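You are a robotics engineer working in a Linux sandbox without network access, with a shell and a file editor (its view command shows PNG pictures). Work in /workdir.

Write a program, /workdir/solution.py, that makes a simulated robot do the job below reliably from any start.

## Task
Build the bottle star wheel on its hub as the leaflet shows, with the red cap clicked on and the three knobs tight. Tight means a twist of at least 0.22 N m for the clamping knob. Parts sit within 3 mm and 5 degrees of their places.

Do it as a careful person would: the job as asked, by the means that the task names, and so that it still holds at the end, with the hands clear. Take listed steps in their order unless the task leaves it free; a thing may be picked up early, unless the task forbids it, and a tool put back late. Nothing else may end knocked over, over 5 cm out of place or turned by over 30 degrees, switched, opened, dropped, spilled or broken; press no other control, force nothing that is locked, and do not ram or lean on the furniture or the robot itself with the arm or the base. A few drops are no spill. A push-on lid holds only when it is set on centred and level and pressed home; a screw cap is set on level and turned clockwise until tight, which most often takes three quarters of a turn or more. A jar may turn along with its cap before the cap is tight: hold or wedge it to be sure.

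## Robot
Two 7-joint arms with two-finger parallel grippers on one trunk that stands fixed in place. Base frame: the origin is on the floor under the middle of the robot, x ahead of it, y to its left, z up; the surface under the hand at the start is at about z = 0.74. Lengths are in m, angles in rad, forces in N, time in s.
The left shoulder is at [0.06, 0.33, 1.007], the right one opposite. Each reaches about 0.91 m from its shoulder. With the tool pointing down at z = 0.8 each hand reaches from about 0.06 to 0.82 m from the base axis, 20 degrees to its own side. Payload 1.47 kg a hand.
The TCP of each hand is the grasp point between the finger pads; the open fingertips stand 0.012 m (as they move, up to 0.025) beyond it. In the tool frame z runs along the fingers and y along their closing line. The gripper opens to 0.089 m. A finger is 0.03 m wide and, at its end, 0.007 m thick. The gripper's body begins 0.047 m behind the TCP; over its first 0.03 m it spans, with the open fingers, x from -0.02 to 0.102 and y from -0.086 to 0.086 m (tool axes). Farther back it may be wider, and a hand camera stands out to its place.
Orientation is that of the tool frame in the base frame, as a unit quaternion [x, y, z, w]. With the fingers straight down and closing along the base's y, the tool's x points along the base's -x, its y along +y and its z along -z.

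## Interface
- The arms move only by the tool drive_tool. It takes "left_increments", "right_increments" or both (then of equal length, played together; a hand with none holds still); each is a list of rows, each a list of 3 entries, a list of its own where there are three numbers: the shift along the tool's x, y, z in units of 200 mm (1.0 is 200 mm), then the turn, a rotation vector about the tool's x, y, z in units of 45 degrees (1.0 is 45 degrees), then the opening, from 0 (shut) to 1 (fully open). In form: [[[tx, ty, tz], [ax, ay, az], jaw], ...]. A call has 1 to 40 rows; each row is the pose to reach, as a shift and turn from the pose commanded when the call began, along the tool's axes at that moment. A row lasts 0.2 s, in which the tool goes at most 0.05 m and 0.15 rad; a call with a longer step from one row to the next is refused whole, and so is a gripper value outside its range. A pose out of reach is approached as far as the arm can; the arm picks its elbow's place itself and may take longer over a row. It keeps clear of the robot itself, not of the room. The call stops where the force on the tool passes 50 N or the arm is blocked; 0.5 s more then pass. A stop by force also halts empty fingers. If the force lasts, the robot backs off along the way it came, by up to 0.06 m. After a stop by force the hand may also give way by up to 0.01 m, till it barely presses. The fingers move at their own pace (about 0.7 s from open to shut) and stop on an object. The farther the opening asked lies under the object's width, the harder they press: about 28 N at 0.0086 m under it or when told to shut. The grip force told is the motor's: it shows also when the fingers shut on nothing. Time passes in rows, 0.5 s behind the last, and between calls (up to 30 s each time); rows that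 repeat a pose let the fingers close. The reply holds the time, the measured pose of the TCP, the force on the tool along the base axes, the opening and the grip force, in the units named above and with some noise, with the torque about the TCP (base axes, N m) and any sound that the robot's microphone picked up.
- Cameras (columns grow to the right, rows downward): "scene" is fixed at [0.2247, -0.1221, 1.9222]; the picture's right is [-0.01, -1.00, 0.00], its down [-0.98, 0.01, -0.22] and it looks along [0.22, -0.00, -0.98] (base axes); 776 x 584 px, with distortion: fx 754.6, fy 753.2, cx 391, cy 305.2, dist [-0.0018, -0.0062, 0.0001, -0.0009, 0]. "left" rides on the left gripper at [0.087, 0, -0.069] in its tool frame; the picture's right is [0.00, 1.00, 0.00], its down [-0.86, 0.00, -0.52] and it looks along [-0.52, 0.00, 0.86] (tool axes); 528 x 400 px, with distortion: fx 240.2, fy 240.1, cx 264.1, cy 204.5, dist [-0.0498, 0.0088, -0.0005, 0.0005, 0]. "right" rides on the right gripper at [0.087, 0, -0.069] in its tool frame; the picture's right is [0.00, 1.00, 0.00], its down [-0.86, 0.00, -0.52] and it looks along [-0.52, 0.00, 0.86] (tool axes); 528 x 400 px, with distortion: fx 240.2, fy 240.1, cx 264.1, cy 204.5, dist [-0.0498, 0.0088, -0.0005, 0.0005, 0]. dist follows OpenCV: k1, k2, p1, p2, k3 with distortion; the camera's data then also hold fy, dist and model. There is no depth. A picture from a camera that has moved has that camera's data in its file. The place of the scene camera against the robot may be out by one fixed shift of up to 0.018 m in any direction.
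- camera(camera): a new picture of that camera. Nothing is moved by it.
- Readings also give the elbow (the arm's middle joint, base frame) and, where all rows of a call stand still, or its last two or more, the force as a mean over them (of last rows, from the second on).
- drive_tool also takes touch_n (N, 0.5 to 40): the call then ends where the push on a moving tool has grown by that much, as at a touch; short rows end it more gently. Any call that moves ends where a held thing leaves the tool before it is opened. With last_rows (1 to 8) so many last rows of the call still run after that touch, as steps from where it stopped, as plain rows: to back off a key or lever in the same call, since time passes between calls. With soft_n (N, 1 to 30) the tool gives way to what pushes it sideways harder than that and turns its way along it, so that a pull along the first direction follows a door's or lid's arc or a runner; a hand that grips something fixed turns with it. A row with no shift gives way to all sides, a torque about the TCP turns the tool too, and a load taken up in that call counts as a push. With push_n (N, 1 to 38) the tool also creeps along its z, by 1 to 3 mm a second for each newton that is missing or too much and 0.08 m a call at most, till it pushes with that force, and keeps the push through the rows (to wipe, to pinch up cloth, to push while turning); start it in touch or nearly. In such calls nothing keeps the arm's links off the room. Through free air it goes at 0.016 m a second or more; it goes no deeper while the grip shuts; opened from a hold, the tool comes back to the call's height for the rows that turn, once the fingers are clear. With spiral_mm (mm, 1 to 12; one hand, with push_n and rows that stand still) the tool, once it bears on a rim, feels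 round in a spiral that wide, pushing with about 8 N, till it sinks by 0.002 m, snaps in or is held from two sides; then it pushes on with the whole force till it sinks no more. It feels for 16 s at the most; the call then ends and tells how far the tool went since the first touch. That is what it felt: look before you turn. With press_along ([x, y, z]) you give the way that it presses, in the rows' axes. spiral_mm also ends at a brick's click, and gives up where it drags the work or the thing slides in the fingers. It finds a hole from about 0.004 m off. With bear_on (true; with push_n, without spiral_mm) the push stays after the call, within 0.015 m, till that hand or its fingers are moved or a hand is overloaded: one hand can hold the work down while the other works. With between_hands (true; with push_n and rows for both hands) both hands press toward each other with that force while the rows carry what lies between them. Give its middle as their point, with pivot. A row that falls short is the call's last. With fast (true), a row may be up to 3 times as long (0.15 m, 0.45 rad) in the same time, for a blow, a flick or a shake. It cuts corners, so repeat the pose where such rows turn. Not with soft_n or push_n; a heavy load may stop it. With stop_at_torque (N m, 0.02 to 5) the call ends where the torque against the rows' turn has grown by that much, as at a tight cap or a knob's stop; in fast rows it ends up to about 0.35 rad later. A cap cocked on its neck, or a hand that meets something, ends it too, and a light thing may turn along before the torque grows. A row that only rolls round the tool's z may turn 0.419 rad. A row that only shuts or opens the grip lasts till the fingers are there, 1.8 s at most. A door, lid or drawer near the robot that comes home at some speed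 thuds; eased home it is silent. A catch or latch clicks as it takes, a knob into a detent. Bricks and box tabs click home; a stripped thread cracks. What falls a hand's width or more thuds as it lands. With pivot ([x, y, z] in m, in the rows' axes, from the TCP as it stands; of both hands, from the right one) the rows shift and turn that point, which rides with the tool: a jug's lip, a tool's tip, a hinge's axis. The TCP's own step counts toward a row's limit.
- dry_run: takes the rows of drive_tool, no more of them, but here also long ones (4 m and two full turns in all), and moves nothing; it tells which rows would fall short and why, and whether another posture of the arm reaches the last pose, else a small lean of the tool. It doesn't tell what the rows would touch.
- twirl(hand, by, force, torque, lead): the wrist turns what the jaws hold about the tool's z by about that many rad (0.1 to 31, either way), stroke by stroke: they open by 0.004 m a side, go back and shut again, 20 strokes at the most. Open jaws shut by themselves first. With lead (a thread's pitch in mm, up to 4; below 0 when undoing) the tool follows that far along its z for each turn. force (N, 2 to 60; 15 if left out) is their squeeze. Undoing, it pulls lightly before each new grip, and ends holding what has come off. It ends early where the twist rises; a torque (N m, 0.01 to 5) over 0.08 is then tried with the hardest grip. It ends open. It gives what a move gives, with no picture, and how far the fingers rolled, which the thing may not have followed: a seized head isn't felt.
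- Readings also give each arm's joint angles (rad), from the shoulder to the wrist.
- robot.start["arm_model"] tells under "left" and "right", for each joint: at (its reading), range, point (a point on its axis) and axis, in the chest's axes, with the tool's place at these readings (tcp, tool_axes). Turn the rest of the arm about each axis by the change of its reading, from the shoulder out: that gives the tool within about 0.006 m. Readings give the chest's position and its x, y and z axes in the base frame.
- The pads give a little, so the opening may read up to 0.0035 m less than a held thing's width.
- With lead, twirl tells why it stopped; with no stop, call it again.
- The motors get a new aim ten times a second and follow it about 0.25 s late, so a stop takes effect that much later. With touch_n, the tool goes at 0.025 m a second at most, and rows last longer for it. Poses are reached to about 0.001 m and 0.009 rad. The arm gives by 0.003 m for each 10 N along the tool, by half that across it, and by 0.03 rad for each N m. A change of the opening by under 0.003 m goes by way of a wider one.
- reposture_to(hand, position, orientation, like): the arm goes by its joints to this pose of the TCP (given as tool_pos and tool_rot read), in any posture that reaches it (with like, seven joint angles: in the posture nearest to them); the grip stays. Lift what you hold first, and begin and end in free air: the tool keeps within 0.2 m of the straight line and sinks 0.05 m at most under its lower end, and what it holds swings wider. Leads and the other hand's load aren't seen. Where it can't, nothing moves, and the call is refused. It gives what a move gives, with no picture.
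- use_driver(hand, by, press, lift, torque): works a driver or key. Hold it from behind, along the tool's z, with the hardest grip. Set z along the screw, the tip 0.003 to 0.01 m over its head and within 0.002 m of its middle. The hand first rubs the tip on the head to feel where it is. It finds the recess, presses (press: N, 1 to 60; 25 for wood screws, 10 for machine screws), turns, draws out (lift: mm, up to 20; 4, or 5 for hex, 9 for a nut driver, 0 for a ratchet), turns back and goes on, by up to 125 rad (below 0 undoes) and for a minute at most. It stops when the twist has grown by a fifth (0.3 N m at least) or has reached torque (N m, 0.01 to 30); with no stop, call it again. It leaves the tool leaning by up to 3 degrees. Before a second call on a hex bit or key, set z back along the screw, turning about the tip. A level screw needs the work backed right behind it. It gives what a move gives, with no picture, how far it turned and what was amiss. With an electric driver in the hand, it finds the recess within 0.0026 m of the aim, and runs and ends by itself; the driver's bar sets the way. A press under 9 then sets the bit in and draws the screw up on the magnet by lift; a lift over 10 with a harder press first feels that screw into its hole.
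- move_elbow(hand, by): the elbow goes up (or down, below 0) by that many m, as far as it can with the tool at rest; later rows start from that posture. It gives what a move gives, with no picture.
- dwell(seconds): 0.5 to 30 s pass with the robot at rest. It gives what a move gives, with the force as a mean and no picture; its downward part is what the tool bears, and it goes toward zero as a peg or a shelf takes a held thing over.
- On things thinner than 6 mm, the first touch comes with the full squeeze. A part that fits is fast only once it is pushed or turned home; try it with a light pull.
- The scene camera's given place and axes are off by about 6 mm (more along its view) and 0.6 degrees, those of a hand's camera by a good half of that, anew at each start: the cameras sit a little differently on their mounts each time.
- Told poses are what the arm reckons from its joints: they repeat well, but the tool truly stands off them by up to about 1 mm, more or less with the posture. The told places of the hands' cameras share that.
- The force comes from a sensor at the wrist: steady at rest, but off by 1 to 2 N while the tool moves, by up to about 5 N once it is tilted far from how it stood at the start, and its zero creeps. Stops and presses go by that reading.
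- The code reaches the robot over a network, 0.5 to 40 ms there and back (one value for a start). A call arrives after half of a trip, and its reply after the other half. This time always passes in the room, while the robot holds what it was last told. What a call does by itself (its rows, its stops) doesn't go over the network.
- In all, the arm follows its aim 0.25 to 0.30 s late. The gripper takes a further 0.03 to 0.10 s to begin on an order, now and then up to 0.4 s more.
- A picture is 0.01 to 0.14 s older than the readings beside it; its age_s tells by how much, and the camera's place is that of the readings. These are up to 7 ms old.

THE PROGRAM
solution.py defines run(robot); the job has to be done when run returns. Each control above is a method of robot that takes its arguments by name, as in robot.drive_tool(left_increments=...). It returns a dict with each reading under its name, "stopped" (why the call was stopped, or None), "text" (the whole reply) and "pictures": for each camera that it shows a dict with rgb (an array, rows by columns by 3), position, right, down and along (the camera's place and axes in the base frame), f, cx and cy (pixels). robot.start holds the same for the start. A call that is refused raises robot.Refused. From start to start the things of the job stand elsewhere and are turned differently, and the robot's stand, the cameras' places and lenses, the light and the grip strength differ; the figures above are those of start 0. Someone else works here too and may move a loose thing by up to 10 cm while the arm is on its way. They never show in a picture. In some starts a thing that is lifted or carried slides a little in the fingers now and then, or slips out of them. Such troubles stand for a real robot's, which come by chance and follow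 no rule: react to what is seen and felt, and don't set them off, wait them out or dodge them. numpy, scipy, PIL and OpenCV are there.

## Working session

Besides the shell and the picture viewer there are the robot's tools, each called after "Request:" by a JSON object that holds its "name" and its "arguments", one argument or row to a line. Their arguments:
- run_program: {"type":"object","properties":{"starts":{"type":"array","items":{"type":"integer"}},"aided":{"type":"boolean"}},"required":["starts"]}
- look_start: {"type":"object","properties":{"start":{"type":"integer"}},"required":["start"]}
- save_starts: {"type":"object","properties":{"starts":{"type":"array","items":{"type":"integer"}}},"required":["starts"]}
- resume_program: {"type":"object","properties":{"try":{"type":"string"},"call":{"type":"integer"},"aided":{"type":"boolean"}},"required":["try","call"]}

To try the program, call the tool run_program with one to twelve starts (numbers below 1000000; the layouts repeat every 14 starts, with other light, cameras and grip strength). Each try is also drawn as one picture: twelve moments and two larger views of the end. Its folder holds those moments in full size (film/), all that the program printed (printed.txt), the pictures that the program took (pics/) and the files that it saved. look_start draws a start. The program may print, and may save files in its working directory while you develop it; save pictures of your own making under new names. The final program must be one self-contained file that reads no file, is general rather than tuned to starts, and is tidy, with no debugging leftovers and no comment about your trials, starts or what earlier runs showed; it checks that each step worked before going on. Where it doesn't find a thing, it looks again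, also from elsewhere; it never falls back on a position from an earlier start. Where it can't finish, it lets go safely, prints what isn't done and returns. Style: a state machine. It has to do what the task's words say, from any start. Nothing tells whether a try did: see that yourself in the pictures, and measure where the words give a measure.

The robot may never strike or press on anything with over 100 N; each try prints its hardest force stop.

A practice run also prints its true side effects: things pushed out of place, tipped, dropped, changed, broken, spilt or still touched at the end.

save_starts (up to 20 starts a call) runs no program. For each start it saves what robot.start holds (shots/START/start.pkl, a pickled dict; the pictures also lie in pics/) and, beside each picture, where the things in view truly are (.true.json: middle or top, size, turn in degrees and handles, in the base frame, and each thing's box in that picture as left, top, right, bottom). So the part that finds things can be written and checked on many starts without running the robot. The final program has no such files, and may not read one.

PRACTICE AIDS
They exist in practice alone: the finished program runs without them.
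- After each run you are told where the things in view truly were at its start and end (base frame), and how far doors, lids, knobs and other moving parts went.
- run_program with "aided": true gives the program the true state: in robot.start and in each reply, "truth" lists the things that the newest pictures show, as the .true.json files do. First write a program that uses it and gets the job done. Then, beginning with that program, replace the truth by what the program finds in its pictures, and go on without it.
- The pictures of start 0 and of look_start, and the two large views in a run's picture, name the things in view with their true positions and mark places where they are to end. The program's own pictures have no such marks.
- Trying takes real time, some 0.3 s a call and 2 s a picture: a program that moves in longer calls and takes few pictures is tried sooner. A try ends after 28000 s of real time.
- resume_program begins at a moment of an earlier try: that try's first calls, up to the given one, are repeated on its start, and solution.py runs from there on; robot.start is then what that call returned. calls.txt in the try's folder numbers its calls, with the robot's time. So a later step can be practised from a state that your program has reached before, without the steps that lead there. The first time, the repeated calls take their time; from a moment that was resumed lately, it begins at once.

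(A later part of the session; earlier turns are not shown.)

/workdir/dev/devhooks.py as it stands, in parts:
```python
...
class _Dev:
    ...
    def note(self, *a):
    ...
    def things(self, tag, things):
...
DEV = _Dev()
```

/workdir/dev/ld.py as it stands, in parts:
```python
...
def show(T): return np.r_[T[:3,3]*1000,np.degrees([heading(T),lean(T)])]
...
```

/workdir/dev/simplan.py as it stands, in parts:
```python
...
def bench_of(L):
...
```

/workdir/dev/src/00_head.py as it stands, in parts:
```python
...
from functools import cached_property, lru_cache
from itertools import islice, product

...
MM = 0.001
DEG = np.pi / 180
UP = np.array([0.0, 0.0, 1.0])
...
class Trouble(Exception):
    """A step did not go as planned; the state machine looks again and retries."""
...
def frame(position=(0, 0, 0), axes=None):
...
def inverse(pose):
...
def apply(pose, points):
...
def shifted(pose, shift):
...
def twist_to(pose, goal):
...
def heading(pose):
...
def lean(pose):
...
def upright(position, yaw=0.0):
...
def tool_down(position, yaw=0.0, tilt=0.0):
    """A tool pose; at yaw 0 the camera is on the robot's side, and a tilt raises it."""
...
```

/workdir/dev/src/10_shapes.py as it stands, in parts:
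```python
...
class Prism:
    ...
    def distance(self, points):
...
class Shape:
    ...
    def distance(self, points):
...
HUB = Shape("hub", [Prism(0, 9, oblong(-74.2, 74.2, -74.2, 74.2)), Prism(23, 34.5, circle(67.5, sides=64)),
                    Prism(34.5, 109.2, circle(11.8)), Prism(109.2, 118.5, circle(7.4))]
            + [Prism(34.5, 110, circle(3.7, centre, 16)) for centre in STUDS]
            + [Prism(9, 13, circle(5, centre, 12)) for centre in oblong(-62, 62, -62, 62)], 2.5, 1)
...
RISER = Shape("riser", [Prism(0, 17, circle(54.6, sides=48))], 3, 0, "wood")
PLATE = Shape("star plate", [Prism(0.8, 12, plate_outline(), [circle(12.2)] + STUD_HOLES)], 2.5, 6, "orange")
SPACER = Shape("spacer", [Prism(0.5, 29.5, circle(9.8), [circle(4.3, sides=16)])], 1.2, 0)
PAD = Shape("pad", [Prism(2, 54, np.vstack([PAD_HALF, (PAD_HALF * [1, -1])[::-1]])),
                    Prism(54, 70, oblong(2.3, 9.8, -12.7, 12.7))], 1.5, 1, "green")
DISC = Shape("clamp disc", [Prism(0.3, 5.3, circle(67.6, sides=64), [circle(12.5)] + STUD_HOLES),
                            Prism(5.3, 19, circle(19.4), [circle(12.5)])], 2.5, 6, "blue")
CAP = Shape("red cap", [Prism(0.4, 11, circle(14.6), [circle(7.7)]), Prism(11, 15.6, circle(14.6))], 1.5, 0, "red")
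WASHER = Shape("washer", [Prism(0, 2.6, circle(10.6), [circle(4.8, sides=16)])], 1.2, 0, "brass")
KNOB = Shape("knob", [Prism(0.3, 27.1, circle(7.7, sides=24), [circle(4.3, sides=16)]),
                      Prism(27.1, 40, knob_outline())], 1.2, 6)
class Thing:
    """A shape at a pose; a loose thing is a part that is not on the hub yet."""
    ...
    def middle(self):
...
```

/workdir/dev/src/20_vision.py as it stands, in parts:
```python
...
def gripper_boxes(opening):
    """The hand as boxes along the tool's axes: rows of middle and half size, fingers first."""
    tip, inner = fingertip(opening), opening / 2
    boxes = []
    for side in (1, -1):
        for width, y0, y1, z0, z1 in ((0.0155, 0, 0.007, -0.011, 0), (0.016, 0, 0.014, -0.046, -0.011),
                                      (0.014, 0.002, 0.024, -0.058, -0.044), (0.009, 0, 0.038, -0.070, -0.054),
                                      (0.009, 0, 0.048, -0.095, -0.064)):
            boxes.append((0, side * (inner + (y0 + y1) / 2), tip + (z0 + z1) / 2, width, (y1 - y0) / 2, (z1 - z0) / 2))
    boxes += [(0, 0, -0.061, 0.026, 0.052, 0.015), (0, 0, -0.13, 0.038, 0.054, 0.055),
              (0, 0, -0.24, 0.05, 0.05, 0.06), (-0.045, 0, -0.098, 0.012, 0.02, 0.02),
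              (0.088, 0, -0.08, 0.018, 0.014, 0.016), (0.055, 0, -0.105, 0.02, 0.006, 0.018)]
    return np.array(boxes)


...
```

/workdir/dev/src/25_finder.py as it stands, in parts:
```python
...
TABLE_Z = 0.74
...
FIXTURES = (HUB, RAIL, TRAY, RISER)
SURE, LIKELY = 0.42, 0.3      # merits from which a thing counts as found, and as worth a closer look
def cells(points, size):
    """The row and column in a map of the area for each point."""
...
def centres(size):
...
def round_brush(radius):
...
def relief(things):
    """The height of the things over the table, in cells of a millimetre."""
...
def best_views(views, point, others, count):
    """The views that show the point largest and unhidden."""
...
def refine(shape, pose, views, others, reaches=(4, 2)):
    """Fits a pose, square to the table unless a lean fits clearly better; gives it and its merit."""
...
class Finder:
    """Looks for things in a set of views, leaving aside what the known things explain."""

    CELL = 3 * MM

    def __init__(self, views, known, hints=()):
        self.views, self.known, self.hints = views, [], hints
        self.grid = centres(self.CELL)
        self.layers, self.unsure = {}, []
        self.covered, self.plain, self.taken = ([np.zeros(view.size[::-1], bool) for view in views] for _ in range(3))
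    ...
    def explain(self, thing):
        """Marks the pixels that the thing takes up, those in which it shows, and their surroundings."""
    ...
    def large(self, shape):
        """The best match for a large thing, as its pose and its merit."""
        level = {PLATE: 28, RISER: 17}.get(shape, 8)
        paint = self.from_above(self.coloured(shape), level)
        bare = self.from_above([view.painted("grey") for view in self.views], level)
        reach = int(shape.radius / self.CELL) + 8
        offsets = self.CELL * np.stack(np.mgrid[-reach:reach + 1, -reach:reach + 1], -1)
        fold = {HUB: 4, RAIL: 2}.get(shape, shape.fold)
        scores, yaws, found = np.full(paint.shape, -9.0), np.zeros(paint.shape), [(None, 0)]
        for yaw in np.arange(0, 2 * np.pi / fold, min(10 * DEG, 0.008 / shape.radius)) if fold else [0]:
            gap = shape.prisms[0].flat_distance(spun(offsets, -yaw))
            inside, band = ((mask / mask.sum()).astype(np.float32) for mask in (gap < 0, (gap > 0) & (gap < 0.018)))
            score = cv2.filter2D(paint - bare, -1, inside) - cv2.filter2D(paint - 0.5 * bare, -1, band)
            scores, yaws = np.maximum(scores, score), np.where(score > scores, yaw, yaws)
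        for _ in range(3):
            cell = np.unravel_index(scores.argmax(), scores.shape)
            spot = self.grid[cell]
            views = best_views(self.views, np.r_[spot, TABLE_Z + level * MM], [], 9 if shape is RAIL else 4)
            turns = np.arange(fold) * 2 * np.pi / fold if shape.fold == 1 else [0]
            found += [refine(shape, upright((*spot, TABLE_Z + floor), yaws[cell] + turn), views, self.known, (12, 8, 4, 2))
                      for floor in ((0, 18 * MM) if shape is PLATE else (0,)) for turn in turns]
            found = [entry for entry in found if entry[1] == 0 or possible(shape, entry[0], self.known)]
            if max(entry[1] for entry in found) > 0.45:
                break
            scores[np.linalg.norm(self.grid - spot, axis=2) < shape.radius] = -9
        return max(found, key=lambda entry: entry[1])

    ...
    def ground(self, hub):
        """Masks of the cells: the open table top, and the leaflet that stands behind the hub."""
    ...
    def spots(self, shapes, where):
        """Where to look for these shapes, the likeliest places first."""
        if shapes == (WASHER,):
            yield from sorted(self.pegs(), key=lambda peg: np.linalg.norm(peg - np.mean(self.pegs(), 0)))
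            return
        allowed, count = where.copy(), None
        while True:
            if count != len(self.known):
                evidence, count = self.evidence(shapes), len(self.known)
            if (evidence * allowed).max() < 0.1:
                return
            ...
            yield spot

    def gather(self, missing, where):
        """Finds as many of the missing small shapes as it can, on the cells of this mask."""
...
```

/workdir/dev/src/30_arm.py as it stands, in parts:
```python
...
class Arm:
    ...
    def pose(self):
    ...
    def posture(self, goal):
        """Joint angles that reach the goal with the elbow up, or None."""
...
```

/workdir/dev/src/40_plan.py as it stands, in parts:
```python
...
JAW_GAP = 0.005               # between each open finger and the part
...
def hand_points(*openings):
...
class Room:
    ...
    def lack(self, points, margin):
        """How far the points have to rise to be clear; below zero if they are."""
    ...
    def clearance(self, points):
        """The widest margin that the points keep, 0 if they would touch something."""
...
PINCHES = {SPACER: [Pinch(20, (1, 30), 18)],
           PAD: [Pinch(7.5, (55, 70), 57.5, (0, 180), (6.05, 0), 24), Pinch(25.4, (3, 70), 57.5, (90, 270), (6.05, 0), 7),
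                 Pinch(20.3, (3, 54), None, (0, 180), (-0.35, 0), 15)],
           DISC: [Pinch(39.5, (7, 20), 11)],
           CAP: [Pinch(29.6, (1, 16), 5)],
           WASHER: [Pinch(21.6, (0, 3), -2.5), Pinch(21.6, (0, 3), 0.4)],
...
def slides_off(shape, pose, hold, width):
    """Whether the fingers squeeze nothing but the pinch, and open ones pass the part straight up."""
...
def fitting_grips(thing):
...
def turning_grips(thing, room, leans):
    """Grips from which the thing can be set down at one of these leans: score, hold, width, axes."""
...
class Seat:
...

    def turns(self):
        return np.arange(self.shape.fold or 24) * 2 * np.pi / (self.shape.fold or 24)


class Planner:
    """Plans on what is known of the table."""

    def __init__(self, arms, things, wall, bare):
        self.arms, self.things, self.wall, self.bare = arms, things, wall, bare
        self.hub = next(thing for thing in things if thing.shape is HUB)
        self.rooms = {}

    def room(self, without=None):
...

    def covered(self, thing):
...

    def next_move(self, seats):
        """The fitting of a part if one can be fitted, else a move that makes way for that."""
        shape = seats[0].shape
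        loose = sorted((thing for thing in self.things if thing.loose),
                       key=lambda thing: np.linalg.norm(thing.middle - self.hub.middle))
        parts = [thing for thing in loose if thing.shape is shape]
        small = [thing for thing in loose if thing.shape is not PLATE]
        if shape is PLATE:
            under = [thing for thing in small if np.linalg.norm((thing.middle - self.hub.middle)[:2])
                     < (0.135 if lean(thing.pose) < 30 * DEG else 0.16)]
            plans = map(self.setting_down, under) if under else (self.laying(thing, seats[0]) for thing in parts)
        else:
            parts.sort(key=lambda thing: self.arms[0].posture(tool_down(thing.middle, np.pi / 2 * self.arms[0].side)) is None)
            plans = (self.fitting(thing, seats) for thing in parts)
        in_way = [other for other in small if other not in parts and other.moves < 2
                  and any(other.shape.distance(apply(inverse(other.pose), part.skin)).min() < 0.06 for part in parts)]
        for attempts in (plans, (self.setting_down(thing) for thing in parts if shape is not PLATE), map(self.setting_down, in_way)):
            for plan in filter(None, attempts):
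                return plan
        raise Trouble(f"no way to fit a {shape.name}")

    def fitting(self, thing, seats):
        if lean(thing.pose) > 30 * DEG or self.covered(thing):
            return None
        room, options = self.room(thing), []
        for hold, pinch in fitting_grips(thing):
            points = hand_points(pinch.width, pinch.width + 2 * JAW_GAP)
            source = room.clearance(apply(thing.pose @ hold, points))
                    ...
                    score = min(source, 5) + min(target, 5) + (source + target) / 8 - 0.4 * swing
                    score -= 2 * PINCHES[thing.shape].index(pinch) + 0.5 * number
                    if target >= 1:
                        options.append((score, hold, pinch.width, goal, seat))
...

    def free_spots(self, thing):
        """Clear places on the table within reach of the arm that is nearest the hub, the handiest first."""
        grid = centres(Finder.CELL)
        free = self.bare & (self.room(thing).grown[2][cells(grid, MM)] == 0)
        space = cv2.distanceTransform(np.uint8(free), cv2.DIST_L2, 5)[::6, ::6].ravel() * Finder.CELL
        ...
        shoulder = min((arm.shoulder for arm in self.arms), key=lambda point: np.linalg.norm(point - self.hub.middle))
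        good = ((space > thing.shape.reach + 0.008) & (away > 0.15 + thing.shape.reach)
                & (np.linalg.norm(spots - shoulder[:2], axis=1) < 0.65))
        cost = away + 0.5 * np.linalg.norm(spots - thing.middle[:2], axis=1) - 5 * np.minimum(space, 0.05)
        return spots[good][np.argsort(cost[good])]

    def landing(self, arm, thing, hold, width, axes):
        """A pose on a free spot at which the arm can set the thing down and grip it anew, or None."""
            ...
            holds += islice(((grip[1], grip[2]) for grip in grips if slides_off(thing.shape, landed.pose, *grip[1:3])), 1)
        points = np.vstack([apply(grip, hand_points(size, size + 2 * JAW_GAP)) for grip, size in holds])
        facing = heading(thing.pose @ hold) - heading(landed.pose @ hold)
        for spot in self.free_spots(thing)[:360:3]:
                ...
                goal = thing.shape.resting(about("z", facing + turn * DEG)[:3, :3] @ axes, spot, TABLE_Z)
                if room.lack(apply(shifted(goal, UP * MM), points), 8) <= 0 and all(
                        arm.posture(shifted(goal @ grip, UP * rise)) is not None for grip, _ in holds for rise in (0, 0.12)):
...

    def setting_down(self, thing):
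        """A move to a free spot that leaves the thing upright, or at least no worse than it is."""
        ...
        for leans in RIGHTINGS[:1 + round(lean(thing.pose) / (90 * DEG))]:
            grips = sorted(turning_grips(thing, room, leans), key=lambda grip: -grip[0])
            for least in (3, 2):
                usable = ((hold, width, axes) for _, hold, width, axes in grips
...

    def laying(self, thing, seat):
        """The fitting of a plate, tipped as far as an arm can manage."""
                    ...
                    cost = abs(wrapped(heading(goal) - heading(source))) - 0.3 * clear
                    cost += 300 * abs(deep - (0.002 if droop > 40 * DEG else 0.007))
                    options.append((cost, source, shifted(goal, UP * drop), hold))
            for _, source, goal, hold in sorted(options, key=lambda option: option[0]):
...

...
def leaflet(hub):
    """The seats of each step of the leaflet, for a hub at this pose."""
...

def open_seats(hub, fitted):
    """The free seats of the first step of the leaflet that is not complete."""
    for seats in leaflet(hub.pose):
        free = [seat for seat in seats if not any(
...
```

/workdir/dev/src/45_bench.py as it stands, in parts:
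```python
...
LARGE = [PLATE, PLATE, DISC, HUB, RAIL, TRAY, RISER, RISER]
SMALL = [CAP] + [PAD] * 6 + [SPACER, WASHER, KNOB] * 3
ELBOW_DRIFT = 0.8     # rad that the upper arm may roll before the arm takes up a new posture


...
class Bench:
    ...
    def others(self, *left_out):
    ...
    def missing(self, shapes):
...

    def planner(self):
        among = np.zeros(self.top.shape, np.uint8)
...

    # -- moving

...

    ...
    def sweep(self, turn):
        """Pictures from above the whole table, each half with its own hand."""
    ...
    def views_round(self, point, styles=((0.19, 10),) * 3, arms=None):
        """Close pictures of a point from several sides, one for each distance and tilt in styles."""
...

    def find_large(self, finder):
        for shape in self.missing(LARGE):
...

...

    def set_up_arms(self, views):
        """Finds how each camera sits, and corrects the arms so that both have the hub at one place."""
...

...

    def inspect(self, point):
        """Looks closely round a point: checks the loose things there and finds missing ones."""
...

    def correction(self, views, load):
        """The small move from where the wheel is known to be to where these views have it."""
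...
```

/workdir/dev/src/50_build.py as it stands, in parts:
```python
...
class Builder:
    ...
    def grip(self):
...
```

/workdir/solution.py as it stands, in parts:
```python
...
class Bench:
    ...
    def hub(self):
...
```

```bash
cd /workdir; cat > /tmp/d9.py <<'E'
_n=__name__; __name__='x'; exec(open('/workdir/dev/simplan.py').read())
b=bench_of(9)
for t in b.things: print(t.shape.name, show(t.pose).round(), round(t.merit,2), round(np.linalg.norm((t.middle-b.hub.middle)[:2]),3))
P=b.planner()
for t in b.things:
    if t.loose and t.shape is not PLATE and np.linalg.norm((t.middle-b.hub.middle)[:2])<0.16:
        print(t.shape.name, P.covered(t), P.setting_down(t))
E
python3 /tmp/d9.py; ls shots/9/pics shots/9
```

```text
hub [530.  -0. 740.   0.   0.] 1.0 0.0
star plate [ 531. -269.  758.   34.    0.] 0.74 0.268
star plate [553. 385. 751.  32.   6.] 0.83 0.387
clamp disc [ 334. -398.  740.   33.    0.] 0.73 0.443
rail [331. -16. 740.  -0.   0.] 0.67 0.2
tray [366. 369. 740. 180.   0.] 0.69 0.405
riser [576. 270. 740.  -1.   0.] 0.82 0.274
pad [418.  48. 740.  44.   0.] 0.74 0.122
pad [409. 172. 739.  43.   0.] 0.71 0.211
pad [ 396.  558.  739. -145.    0.] 0.7 0.574
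pad [ 492.  206.  739. -120.    0.] 0.74 0.21
pad [294. 296. 739. -46.   0.] 0.68 0.379
pad [289. 367. 739.  55.   0.] 0.72 0.44
red cap [ 420. -115.  740.    2.    0.] 0.82 0.159
washer [330.  29. 758.  -4.   0.] 0.72 0.202
washer [330. -24. 758.  -0.   0.] 0.66 0.201
washer [331.  82. 758.   1.   0.] 0.74 0.216
spacer [574. 152. 739.  -1.   0.] 0.68 0.158
spacer [342. 478. 739.   8.   0.] 0.71 0.515
knob [ 355. -124.  748.  -13.    0.] 0.62 0.215
knob [424. -58. 740.  55.   0.] 0.43 0.121
knob [592. -99. 739.  31.   0.] 0.44 0.116
spacer [282. 175. 739.   3.   0.] 0.7 0.304
pad False None
red cap False <x.Plan object at 0x7f8d9d5216a0>
spacer False <x.Plan object at 0x7f8d9d5247d0>
knob False <x.Plan object at 0x7f8d9d524690>
knob False <x.Plan object at 0x7f8d9d9363f0>
shots/9:
pics
start.pkl

shots/9/pics:
000_left.json
000_left.png
000_left.true.json
000_right.json
000_right.png
000_right.true.json
000_scene.json
000_scene.png
000_scene.true.json
```

```bash
cd /workdir; cat > /tmp/d9.py <<'E'
_n=__name__; __name__='x'; exec(open('/workdir/dev/simplan.py').read())
b=bench_of(9)
P=b.planner()
t=b.things[7]; room=P.room(t)
grips=sorted(turning_grips(t,room,(0,)),key=lambda g:-g[0]); print(len(grips))
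for s,hold,width,axes in grips[:12]:
    print(round(s,1),width,show(t.pose@hold).round(),room.clearance(apply(t.pose@hold,hand_points(width,width+2*JAW_GAP))),slides_off(t.shape,t.pose,hold,width),slides_off(t.shape,frame(axes=axes),hold,width),[a.posture(t.pose@hold) is not None for a in b.arms])
print(len(P.free_spots(t)),P.free_spots(t)[:10])
for s,hold,width,axes in grips[:3]:
    print([P.landing(a,t,hold,width,axes) for a in b.arms])
E
python3 /tmp/d9.py
```

```text
48
15.9 0.0254 [ 423.   53.  814. -136.  180.] 8 True True [False, True]
15.9 0.020300000000000002 [418.  48. 799. 134. 180.] 8 True True [True, False]
15.9 0.020300000000000002 [418.  48. 799. -46. 180.] 8 True True [True, True]
15.9 0.0254 [423.  53. 814.  44. 180.] 8 True True [True, True]
15.5 0.0254 [420.  50. 814.  44. 165.] 8 True True [True, True]
15.5 0.0254 [ 425.   55.  814. -136.  165.] 8 True True [False, True]
15.5 0.020300000000000002 [414.  52. 797. -46. 165.] 8 True True [True, True]
15.5 0.020300000000000002 [421.  45. 797. 134. 165.] 8 True True [True, False]
14.9 0.0075 [423.  53. 816. 134. 180.] 8 True True [True, False]
14.9 0.0075 [423.  53. 816. -46. 180.] 8 True True [True, True]
14.3 0.0075 [420.  55. 814. -46. 165.] 8 False False [True, True]
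14.3 0.0075 [425.  50. 814. 134. 165.] 8 False False [True, False]
0 []
[None, None]
[None, None]
[None, None]
```

View /workdir/shots/9/pics/000_scene.png

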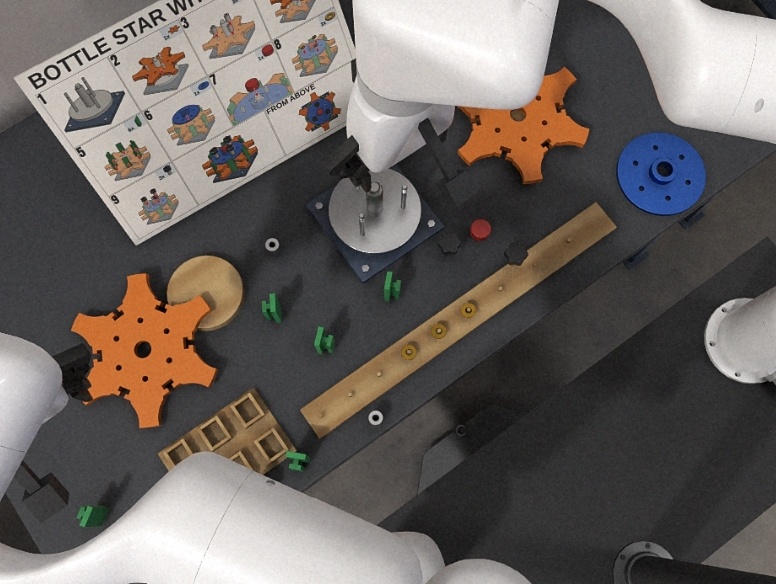

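```bash
cd /workdir; cat > /tmp/tops.py <<'E'
_n=__name__; __name__='x'; exec(open('/workdir/dev/simplan.py').read())
ims=[]
for L in range(14):
    b=bench_of(L); g=centres(Finder.CELL)
    im=np.zeros(g.shape[:2]+(3,),np.uint8); im[b.top]=(90,90,90); im[b.wall]=(255,255,255)
    h=relief(b.things)[cells(g,MM)]; im[h>0]=(255,160,0)
    im=np.ascontiguousarray(im[::-1,::-1]); cv2.putText(im,str(L),(5,20),0,0.7,(0,255,0),2); ims.append(im)
    near=np.abs(g[...,1]-b.hub.middle[1])<0.12
    print(L,'wall-hub %.3f'%(g[...,0][b.wall&near].min()-b.hub.middle[0]),'top x %.3f..%.3f y %.2f..%.2f'%(g[...,0][b.top].min(),g[...,0][b.top].max(),g[...,1][b.top].min(),g[...,1][b.top].max()))
ims.append(ims[0]*0)
cv2.imwrite('view/tops.png',np.vstack([np.hstack(ims[i:i+3]) for i in range(0,15,3)])[...,::-1])
E
python3 /tmp/tops.py
```

```text
0 wall-hub 0.223 top x 0.264..0.918 y -0.79..0.49
1 wall-hub 0.198 top x 0.264..0.918 y -0.89..0.39
2 wall-hub 0.206 top x 0.267..0.918 y -0.69..0.59
3 wall-hub 0.211 top x 0.267..0.918 y -0.79..0.49
4 wall-hub 0.223 top x 0.264..0.918 y -0.79..0.50
5 wall-hub 0.206 top x 0.318..0.918 y -0.64..0.64
6 wall-hub 0.167 top x 0.318..0.918 y -0.84..0.45
7 wall-hub 0.211 top x 0.267..0.918 y -0.69..0.59
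8 wall-hub 0.218 top x 0.315..0.918 y -0.69..0.59
9 wall-hub 0.151 top x 0.261..0.918 y -0.69..0.64
10 wall-hub 0.214 top x 0.267..0.918 y -0.69..0.69
11 wall-hub 0.183 top x 0.219..0.918 y -0.74..0.64
12 wall-hub 0.192 top x 0.366..0.918 y -0.79..0.49
13 wall-hub 0.206 top x 0.315..0.918 y -0.84..0.44
```

View /workdir/view/tops.png

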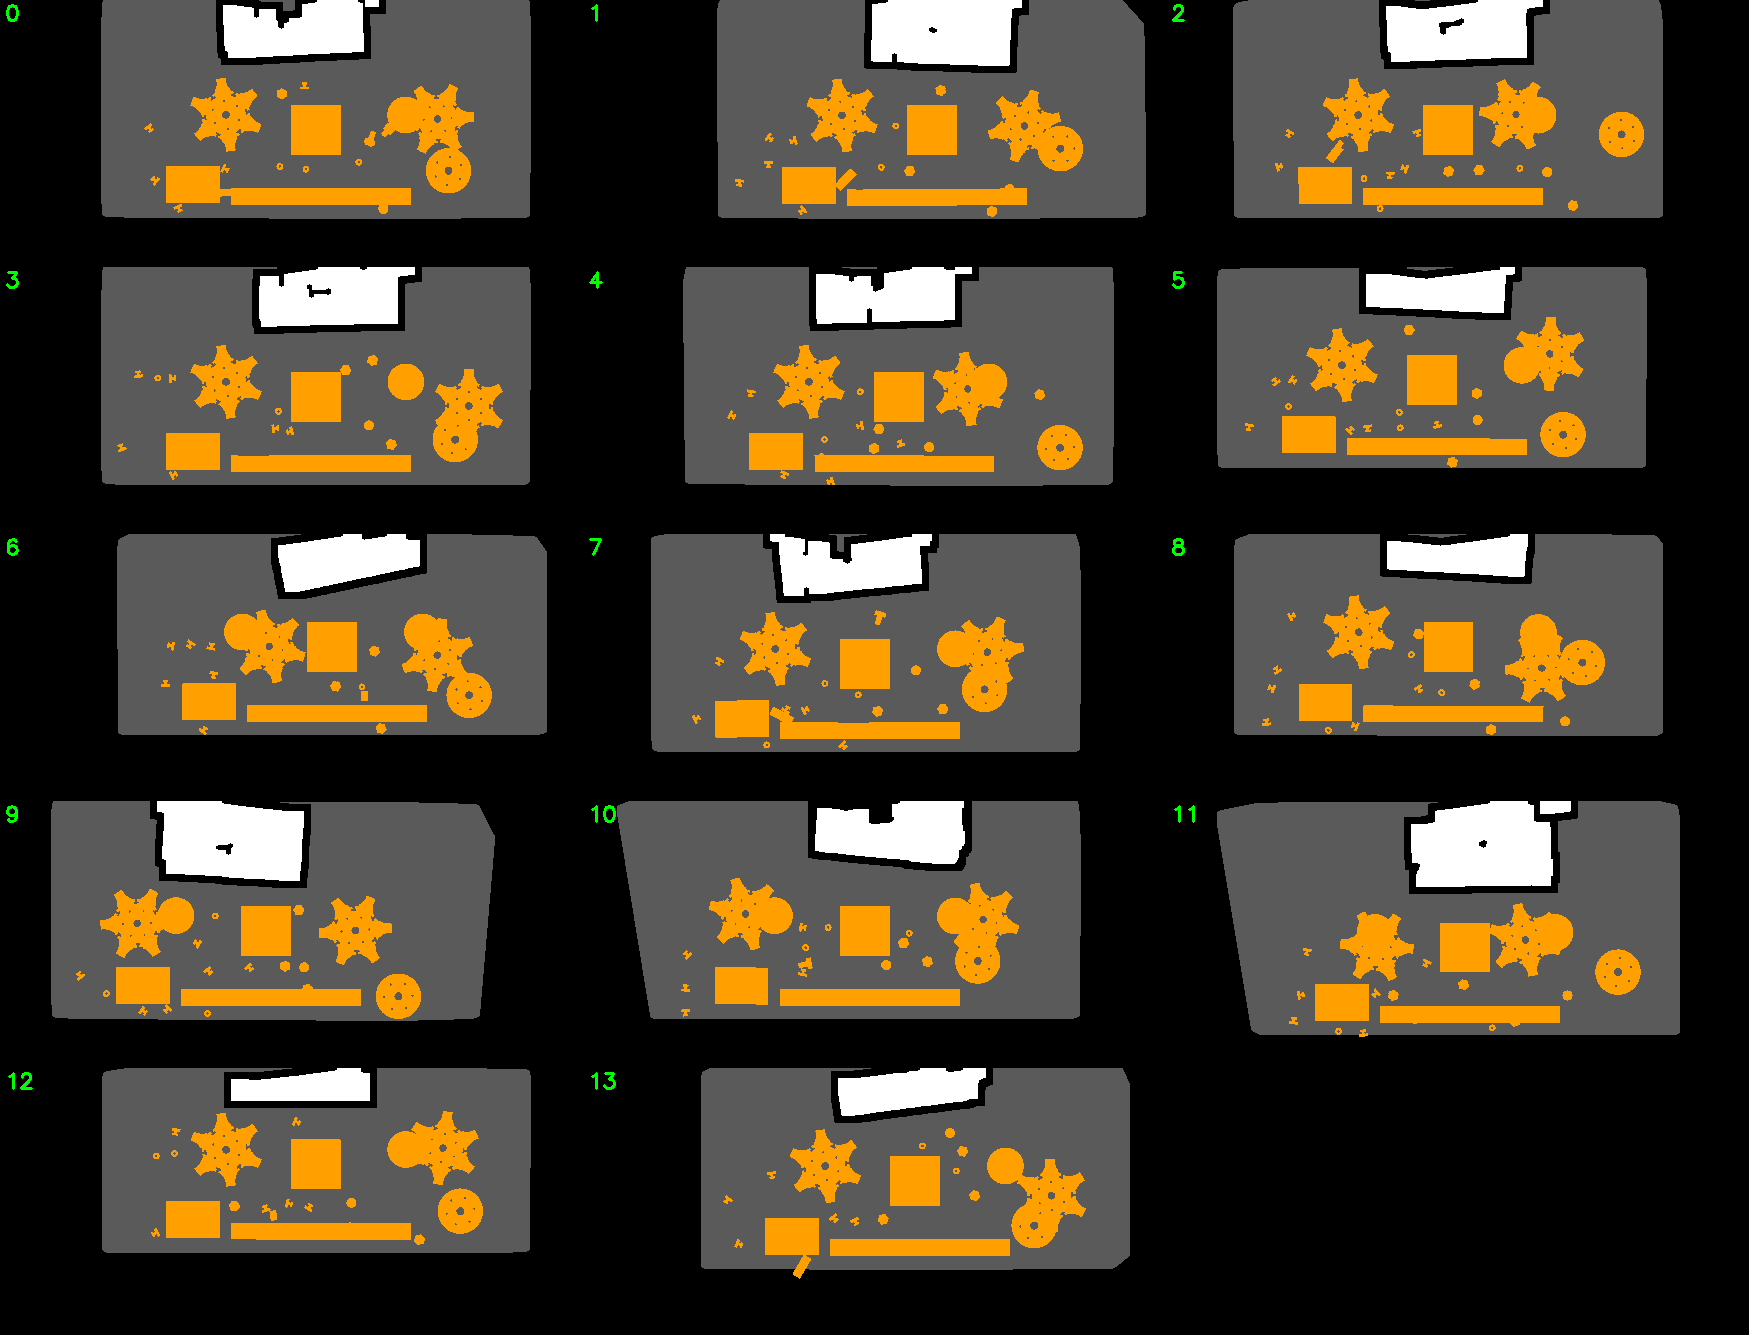

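```bash
cd /workdir; cp -r dev/src dev/src_c3; python3 - <<'E'
import re
def sub(path, old, new, count=1):
    s=open(path).read()
    assert s.count(old)>=1, (path, old[:60])
    assert count!=1 or s.count(old)==1, (path,'multi',old[:60])
    open(path,'w').write(s.replace(old,new))
P='dev/src/40_plan.py'
sub(P,'''    def turns(self):
        return np.arange(self.shape.fold or 24) * 2 * np.pi / (self.shape.fold or 24)
''','''    def turns(self):
        return np.arange(self.shape.fold or 24) * 2 * np.pi / (self.shape.fold or 24)

    def bears(self, thing, higher=2 * MM):
        """Whether the thing stands upright over this seat, at most so much higher than it belongs."""
        shift = thing.pose[:3, 3] - self.pose[:3, 3]
        return (thing.shape is self.shape and np.linalg.norm(shift[:2]) < 2.5 * MM
                and -3 * MM < shift[2] < higher and lean(thing.pose) < 4 * DEG)
''')
sub(P,'''    """Plans on what is known of the table."""

    def __init__(self, arms, things, wall, bare):
        self.arms, self.things, self.wall, self.bare = arms, things, wall, bare
        self.hub = next(thing for thing in things if thing.shape is HUB)
        self.rooms = {}
''','''    """Plans on what is known of the table; after setbacks chance has a say, so that other ways get tried."""

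    def __init__(self, arms, things, wall, top, setbacks):
        self.arms, self.things, self.wall, self.top, self.setbacks = arms, things, wall, top, setbacks
        self.hub = next(thing for thing in things if thing.shape is HUB)
        self.random = np.random.default_rng(setbacks)
        self.rooms = {}

    def chance(self):
        return self.random.normal(0, 0.5 * np.clip(self.setbacks - 1, 0, 4))
''')
s=open(P).read()
a=s.index('    def next_move(self, seats):'); b=s.index('    def fitting(self, thing, seats):')
s=s[:a]+'''    def next_move(self, seats):
        """The fitting of a part if one can be fitted, else a move that makes way for that."""
        shape, arm = seats[0].shape, self.arms[0]
        away = {thing: np.linalg.norm((thing.middle - self.hub.middle)[:2]) for thing in self.things if thing.loose}
        loose = sorted(away, key=lambda thing: away[thing] + 0.2 * self.chance())
        parts = [thing for thing in loose if thing.shape is shape]
        small = [thing for thing in loose if thing.shape is not PLATE]

        def crowding(things):
            return (other for other in small if other not in things and other.moves < 2 and any(
                other.shape.distance(apply(inverse(other.pose), thing.skin)).min() < 0.06 for thing in things))

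        if shape is PLATE:
            under = [thing for thing in small if away[thing] < (0.135 if lean(thing.pose) < 30 * DEG else 0.16)]
            plans = chain(map(self.setting_down, chain(under, crowding(under))),
                          (self.laying(thing, seats[0]) for thing in parts), map(self.setting_down, crowding(parts)))
        else:
            parts.sort(key=lambda thing: arm.posture(tool_down(thing.middle, np.pi / 2 * arm.side)) is None)
            plans = chain((self.fitting(thing, seats) for thing in parts), map(self.setting_down, chain(parts, crowding(parts))))
        for plan in filter(None, plans):
            return plan
        raise Trouble(f"there is no way to fit a {shape.name}")

'''+s[b:]
open(P,'w').write(s)
sub(P,'''        room, options = self.room(thing), []
        for hold, pinch in fitting_grips(thing):''','''        room, options = self.room(thing), []
        seats = [seat for seat in seats if seat.bears(thing, seat.entry)] or seats
        for hold, pinch in fitting_grips(thing):''')
sub(P,'''score -= 2 * PINCHES[thing.shape].index(pinch) + 0.5 * number
''','''score -= 2 * PINCHES[thing.shape].index(pinch) + 0.5 * number + self.chance()
''')
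sub(P,'''        free = self.bare & (''','''        free = self.top & (''')
sub(P,'''        good = ((space > thing.shape.reach + 0.008) & (away > 0.15 + thing.shape.reach)
                & (np.linalg.norm(spots - shoulder[:2], axis=1) < 0.65))
        cost = away + 0.5 * np.linalg.norm(spots - thing.middle[:2], axis=1) - 5 * np.minimum(space, 0.05)
''','''        good = ((space > thing.shape.radius + 0.016) & (away > 0.15 + thing.shape.reach) & (spots[:, 0] < self.hub.middle[0] + 0.15)
                & (np.linalg.norm(spots - shoulder[:2], axis=1) < 0.65))
        cost = away + 0.5 * np.linalg.norm(spots - thing.middle[:2], axis=1) - 8 * np.minimum(space, 0.05)
''')
sub(P,'''        points = np.vstack([apply(grip, hand_points(size, size + 2 * JAW_GAP)) for grip, size in holds])
''','''        points = np.vstack([apply(grip, hand_points(size, size + 2 * JAW_GAP)) for grip, size in holds] + [thing.shape.skin])
''')
sub(P,'''if room.lack(apply(shifted(goal, UP * MM), points), 8) <= 0 and all(''','''if room.lack(apply(shifted(goal, UP * 1.5 * MM), points), 8) <= 0 and all(''')
sub(P,'''            grips = sorted(turning_grips(thing, room, leans), key=lambda grip: -grip[0])
            for least''','''            grips = sorted(turning_grips(thing, room, leans), key=lambda grip: 3 * self.chance() - grip[0])
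            for least''')
sub(P,'''                    cost += 300 * abs(deep - (0.002 if droop > 40 * DEG else 0.007))
''','''                    cost += 300 * abs(deep - (0.002 if droop > 40 * DEG else 0.007)) + self.chance()
''')
sub('dev/src/00_head.py','from itertools import islice, product','from itertools import chain, islice, product')
sub('dev/src/20_vision.py','(0.088, 0, -0.08, 0.018, 0.014, 0.016), (0.055, 0, -0.105, 0.02, 0.006, 0.018)]','(0.088, 0, -0.079, 0.02, 0.02, 0.021), (0.055, 0, -0.105, 0.02, 0.008, 0.02)]')

F='dev/src/25_finder.py'
sub(F,'''        scores, yaws, found = np.full(paint.shape, -9.0), np.zeros(paint.shape), [(None, 0)]
''','''        scores, yaws, found = np.full(paint.shape, -9.0), np.zeros(paint.shape), [(None, 0)]
        found += [refine(shape, hint.pose, best_views(self.views, hint.middle, [], 4), self.known, (8, 4, 2))
                  for hint in self.hints if hint.shape is shape]
''')
sub(F,'''        if shapes == (WASHER,):
            yield from sorted(''','''        yield from (hint.middle[:2] for hint in self.hints if hint.shape in shapes and where[cells(hint.middle, self.CELL)])
        if shapes == (WASHER,):
            yield from sorted(''')
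sub(F,'''    """Looks for things in a set of views, leaving aside what the known things explain."""''','''    """Looks for things in a set of views, leaving aside what the known things explain; hints are guesses to try."""''')

B='dev/src/45_bench.py'
s=open(B).read()
a=s.index('    def planner(self):'); b=s.index('    # -- moving')
s=s[:a]+'''    def planner(self, setbacks):
        return Planner(self.arms, self.things, self.wall, self.top, setbacks)

    def seats(self):
        """The free seats of the first step of the leaflet that is not complete."""
        for seats in leaflet(self.hub.pose):
            free = [seat for seat in seats if not any(seat.bears(thing) for thing in self.fitted)]
            if free:
                return free
        return []

    def count_as_fitted(self, thing, seat):
        thing.pose, thing.loose = upright(seat.pose[:3, 3], heading(thing.pose)), False
        self.fitted.append(thing)

    def finder(self, views, *guesses):
        """A finder that also tries whether a part has fallen into its seat."""
        return Finder(views, self.things, [*guesses, *(Thing(seat.shape, seat.pose) for seat in self.seats())])

'''+s[b:]
a=s.index('    def find_large(self, finder):'); b=s.index('    def set_up_arms(self, views):')
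s=s[:a]+'''    def find_large(self, finder, shapes):
        for shape in self.missing(shapes):
            pose, score = finder.large(shape)
            DEV.note("large", shape.name, pose, score)  #dev
            if score > (0.38 if shape is RISER else 0.3):
                self.things.append(Thing(shape, pose, shape not in FIXTURES, score))
                finder.explain(self.things[-1])

    def find_small(self, finder, where=True):
        found = finder.gather(self.missing(SMALL), where & (cv2.dilate(np.uint8(self.top), round_brush(4)) > 0))
        DEV.things("small", found)  #dev
        self.things += found
        self.unsure += finder.unsure

    def survey(self, turn):
        """Finds all that is not on the hub anew; the first time, it also sets up the cameras and arms."""
        views = self.sweep(turn)
        if not self.ready:
            self.things = []
            finder = Finder(views, [])
            self.find_large(finder, LARGE)
            if self.hub is None or self.missing([PLATE]):
                raise Trouble("the hub and a star plate are not in sight")
            self.top, self.wall = finder.ground(self.hub.middle)
            self.set_up_arms(views)
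        guesses = [thing for thing in self.things if thing.loose]
        self.things, self.unsure = [self.hub, *self.fitted], []
        finder = self.finder(views, *guesses)
        self.find_large(finder, LARGE)
        self.top, self.wall = finder.ground(self.hub.middle)
        self.find_small(finder)

'''+s[b:]
a=s.index('    def inspect(self, point):'); b=s.index('    def correction(self, views, load):')
s=s[:a]+'''    def inspect(self, point, *guesses, large=()):
        """Looks closely round a point: checks the loose things there and finds missing ones."""
        large = self.missing([PLATE, PLATE, DISC, *large])
        point = np.r_[point[:2], np.clip(point[2], TABLE_Z + 0.015, TABLE_Z + 0.1)]
        views = self.views_round(point, [(0.23 if large else 0.19, 10)] * 3)
        for thing in [thing for thing in self.things if thing.loose]:
            showing = best_views(views, thing.middle, self.others(thing), 3)
            if len(showing) > 1 and np.linalg.norm((thing.middle - point)[:2]) < 0.1 + thing.shape.radius:
                pose, score = refine(thing.shape, thing.pose, showing, self.others(thing))
                DEV.note("recheck", thing.shape.name, pose, twist_to(thing.pose, pose)[:3] * 1e3, thing.merit, score)  #dev
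                if score > SURE:
                    thing.pose, thing.merit = pose, score
                elif score < 0.6 * thing.merit:
                    self.things.remove(thing)
        if views:
            finder = self.finder(views, *guesses)
            self.find_large(finder, [PLATE, PLATE, DISC] + [RISER] * 2 * (RISER in large))
            self.find_small(finder, np.linalg.norm(finder.grid - point[:2], axis=2) < 0.14)

    def find_again(self, thing):
        """Forgets a loose thing, and looks for it round where it was."""
        self.things.remove(thing)
        known = self.things[:]
        self.inspect(thing.middle, thing)
        for found in self.others(*known):
            found.moves = thing.moves

'''+s[b:]
s=s.replace('''    def inspect(self, point, *guesses, large=()):
        """Looks closely round a point: checks the loose things there and finds missing ones."""
        large = self.missing([PLATE, PLATE, DISC, *large])
''','''    def inspect(self, point, *guesses, large=(PLATE, PLATE, DISC)):
        """Looks closely round a point: checks the loose things there and finds missing ones."""
''').replace('[(0.23 if large else 0.19, 10)]','[(0.23 if self.missing(large) else 0.19, 10)]').replace('self.find_large(finder, [PLATE, PLATE, DISC] + [RISER] * 2 * (RISER in large))','self.find_large(finder, large)')
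s=s.replace('''SMALL = [CAP] + [PAD] * 6 + [SPACER, WASHER, KNOB] * 3
''','''SMALL = [CAP] + [PAD] * 6 + [SPACER, WASHER, KNOB] * 3
PARTS = [PLATE, PLATE, DISC] + SMALL
''')
open(B,'w').write(s)
s=open(P).read()
s=s[:s.index('\n\ndef open_seats(hub, fitted):')]
open(P,'w').write(s)
E
tail -5 dev/src/40_plan.py; grep -n "twirl" -A6 runs/018_start16/log.txt | cut -c1-260 | head -40
```

```text
        return [Seat(shape, hub @ frame(UP * height * MM), entry - height, drop)]

    slots = [Seat(PAD, hub @ about("z", angle * DEG) @ frame((0.0699, 0, 0.035)), 54, 0.5) for angle in range(30, 360, 60)]
    return [on_post(PLATE, 35, 112, 1), on_studs(SPACER, 47, 0.5), on_post(PLATE, 77, 112, 1), slots,
            on_post(DISC, 89, 112, 0.5), on_post(CAP, 110, 120, 0), on_studs(WASHER, 95, 4.5), on_studs(KNOB, 97.6, 0)]grep: runs/018_start16/log.txt: No such file or directory
```

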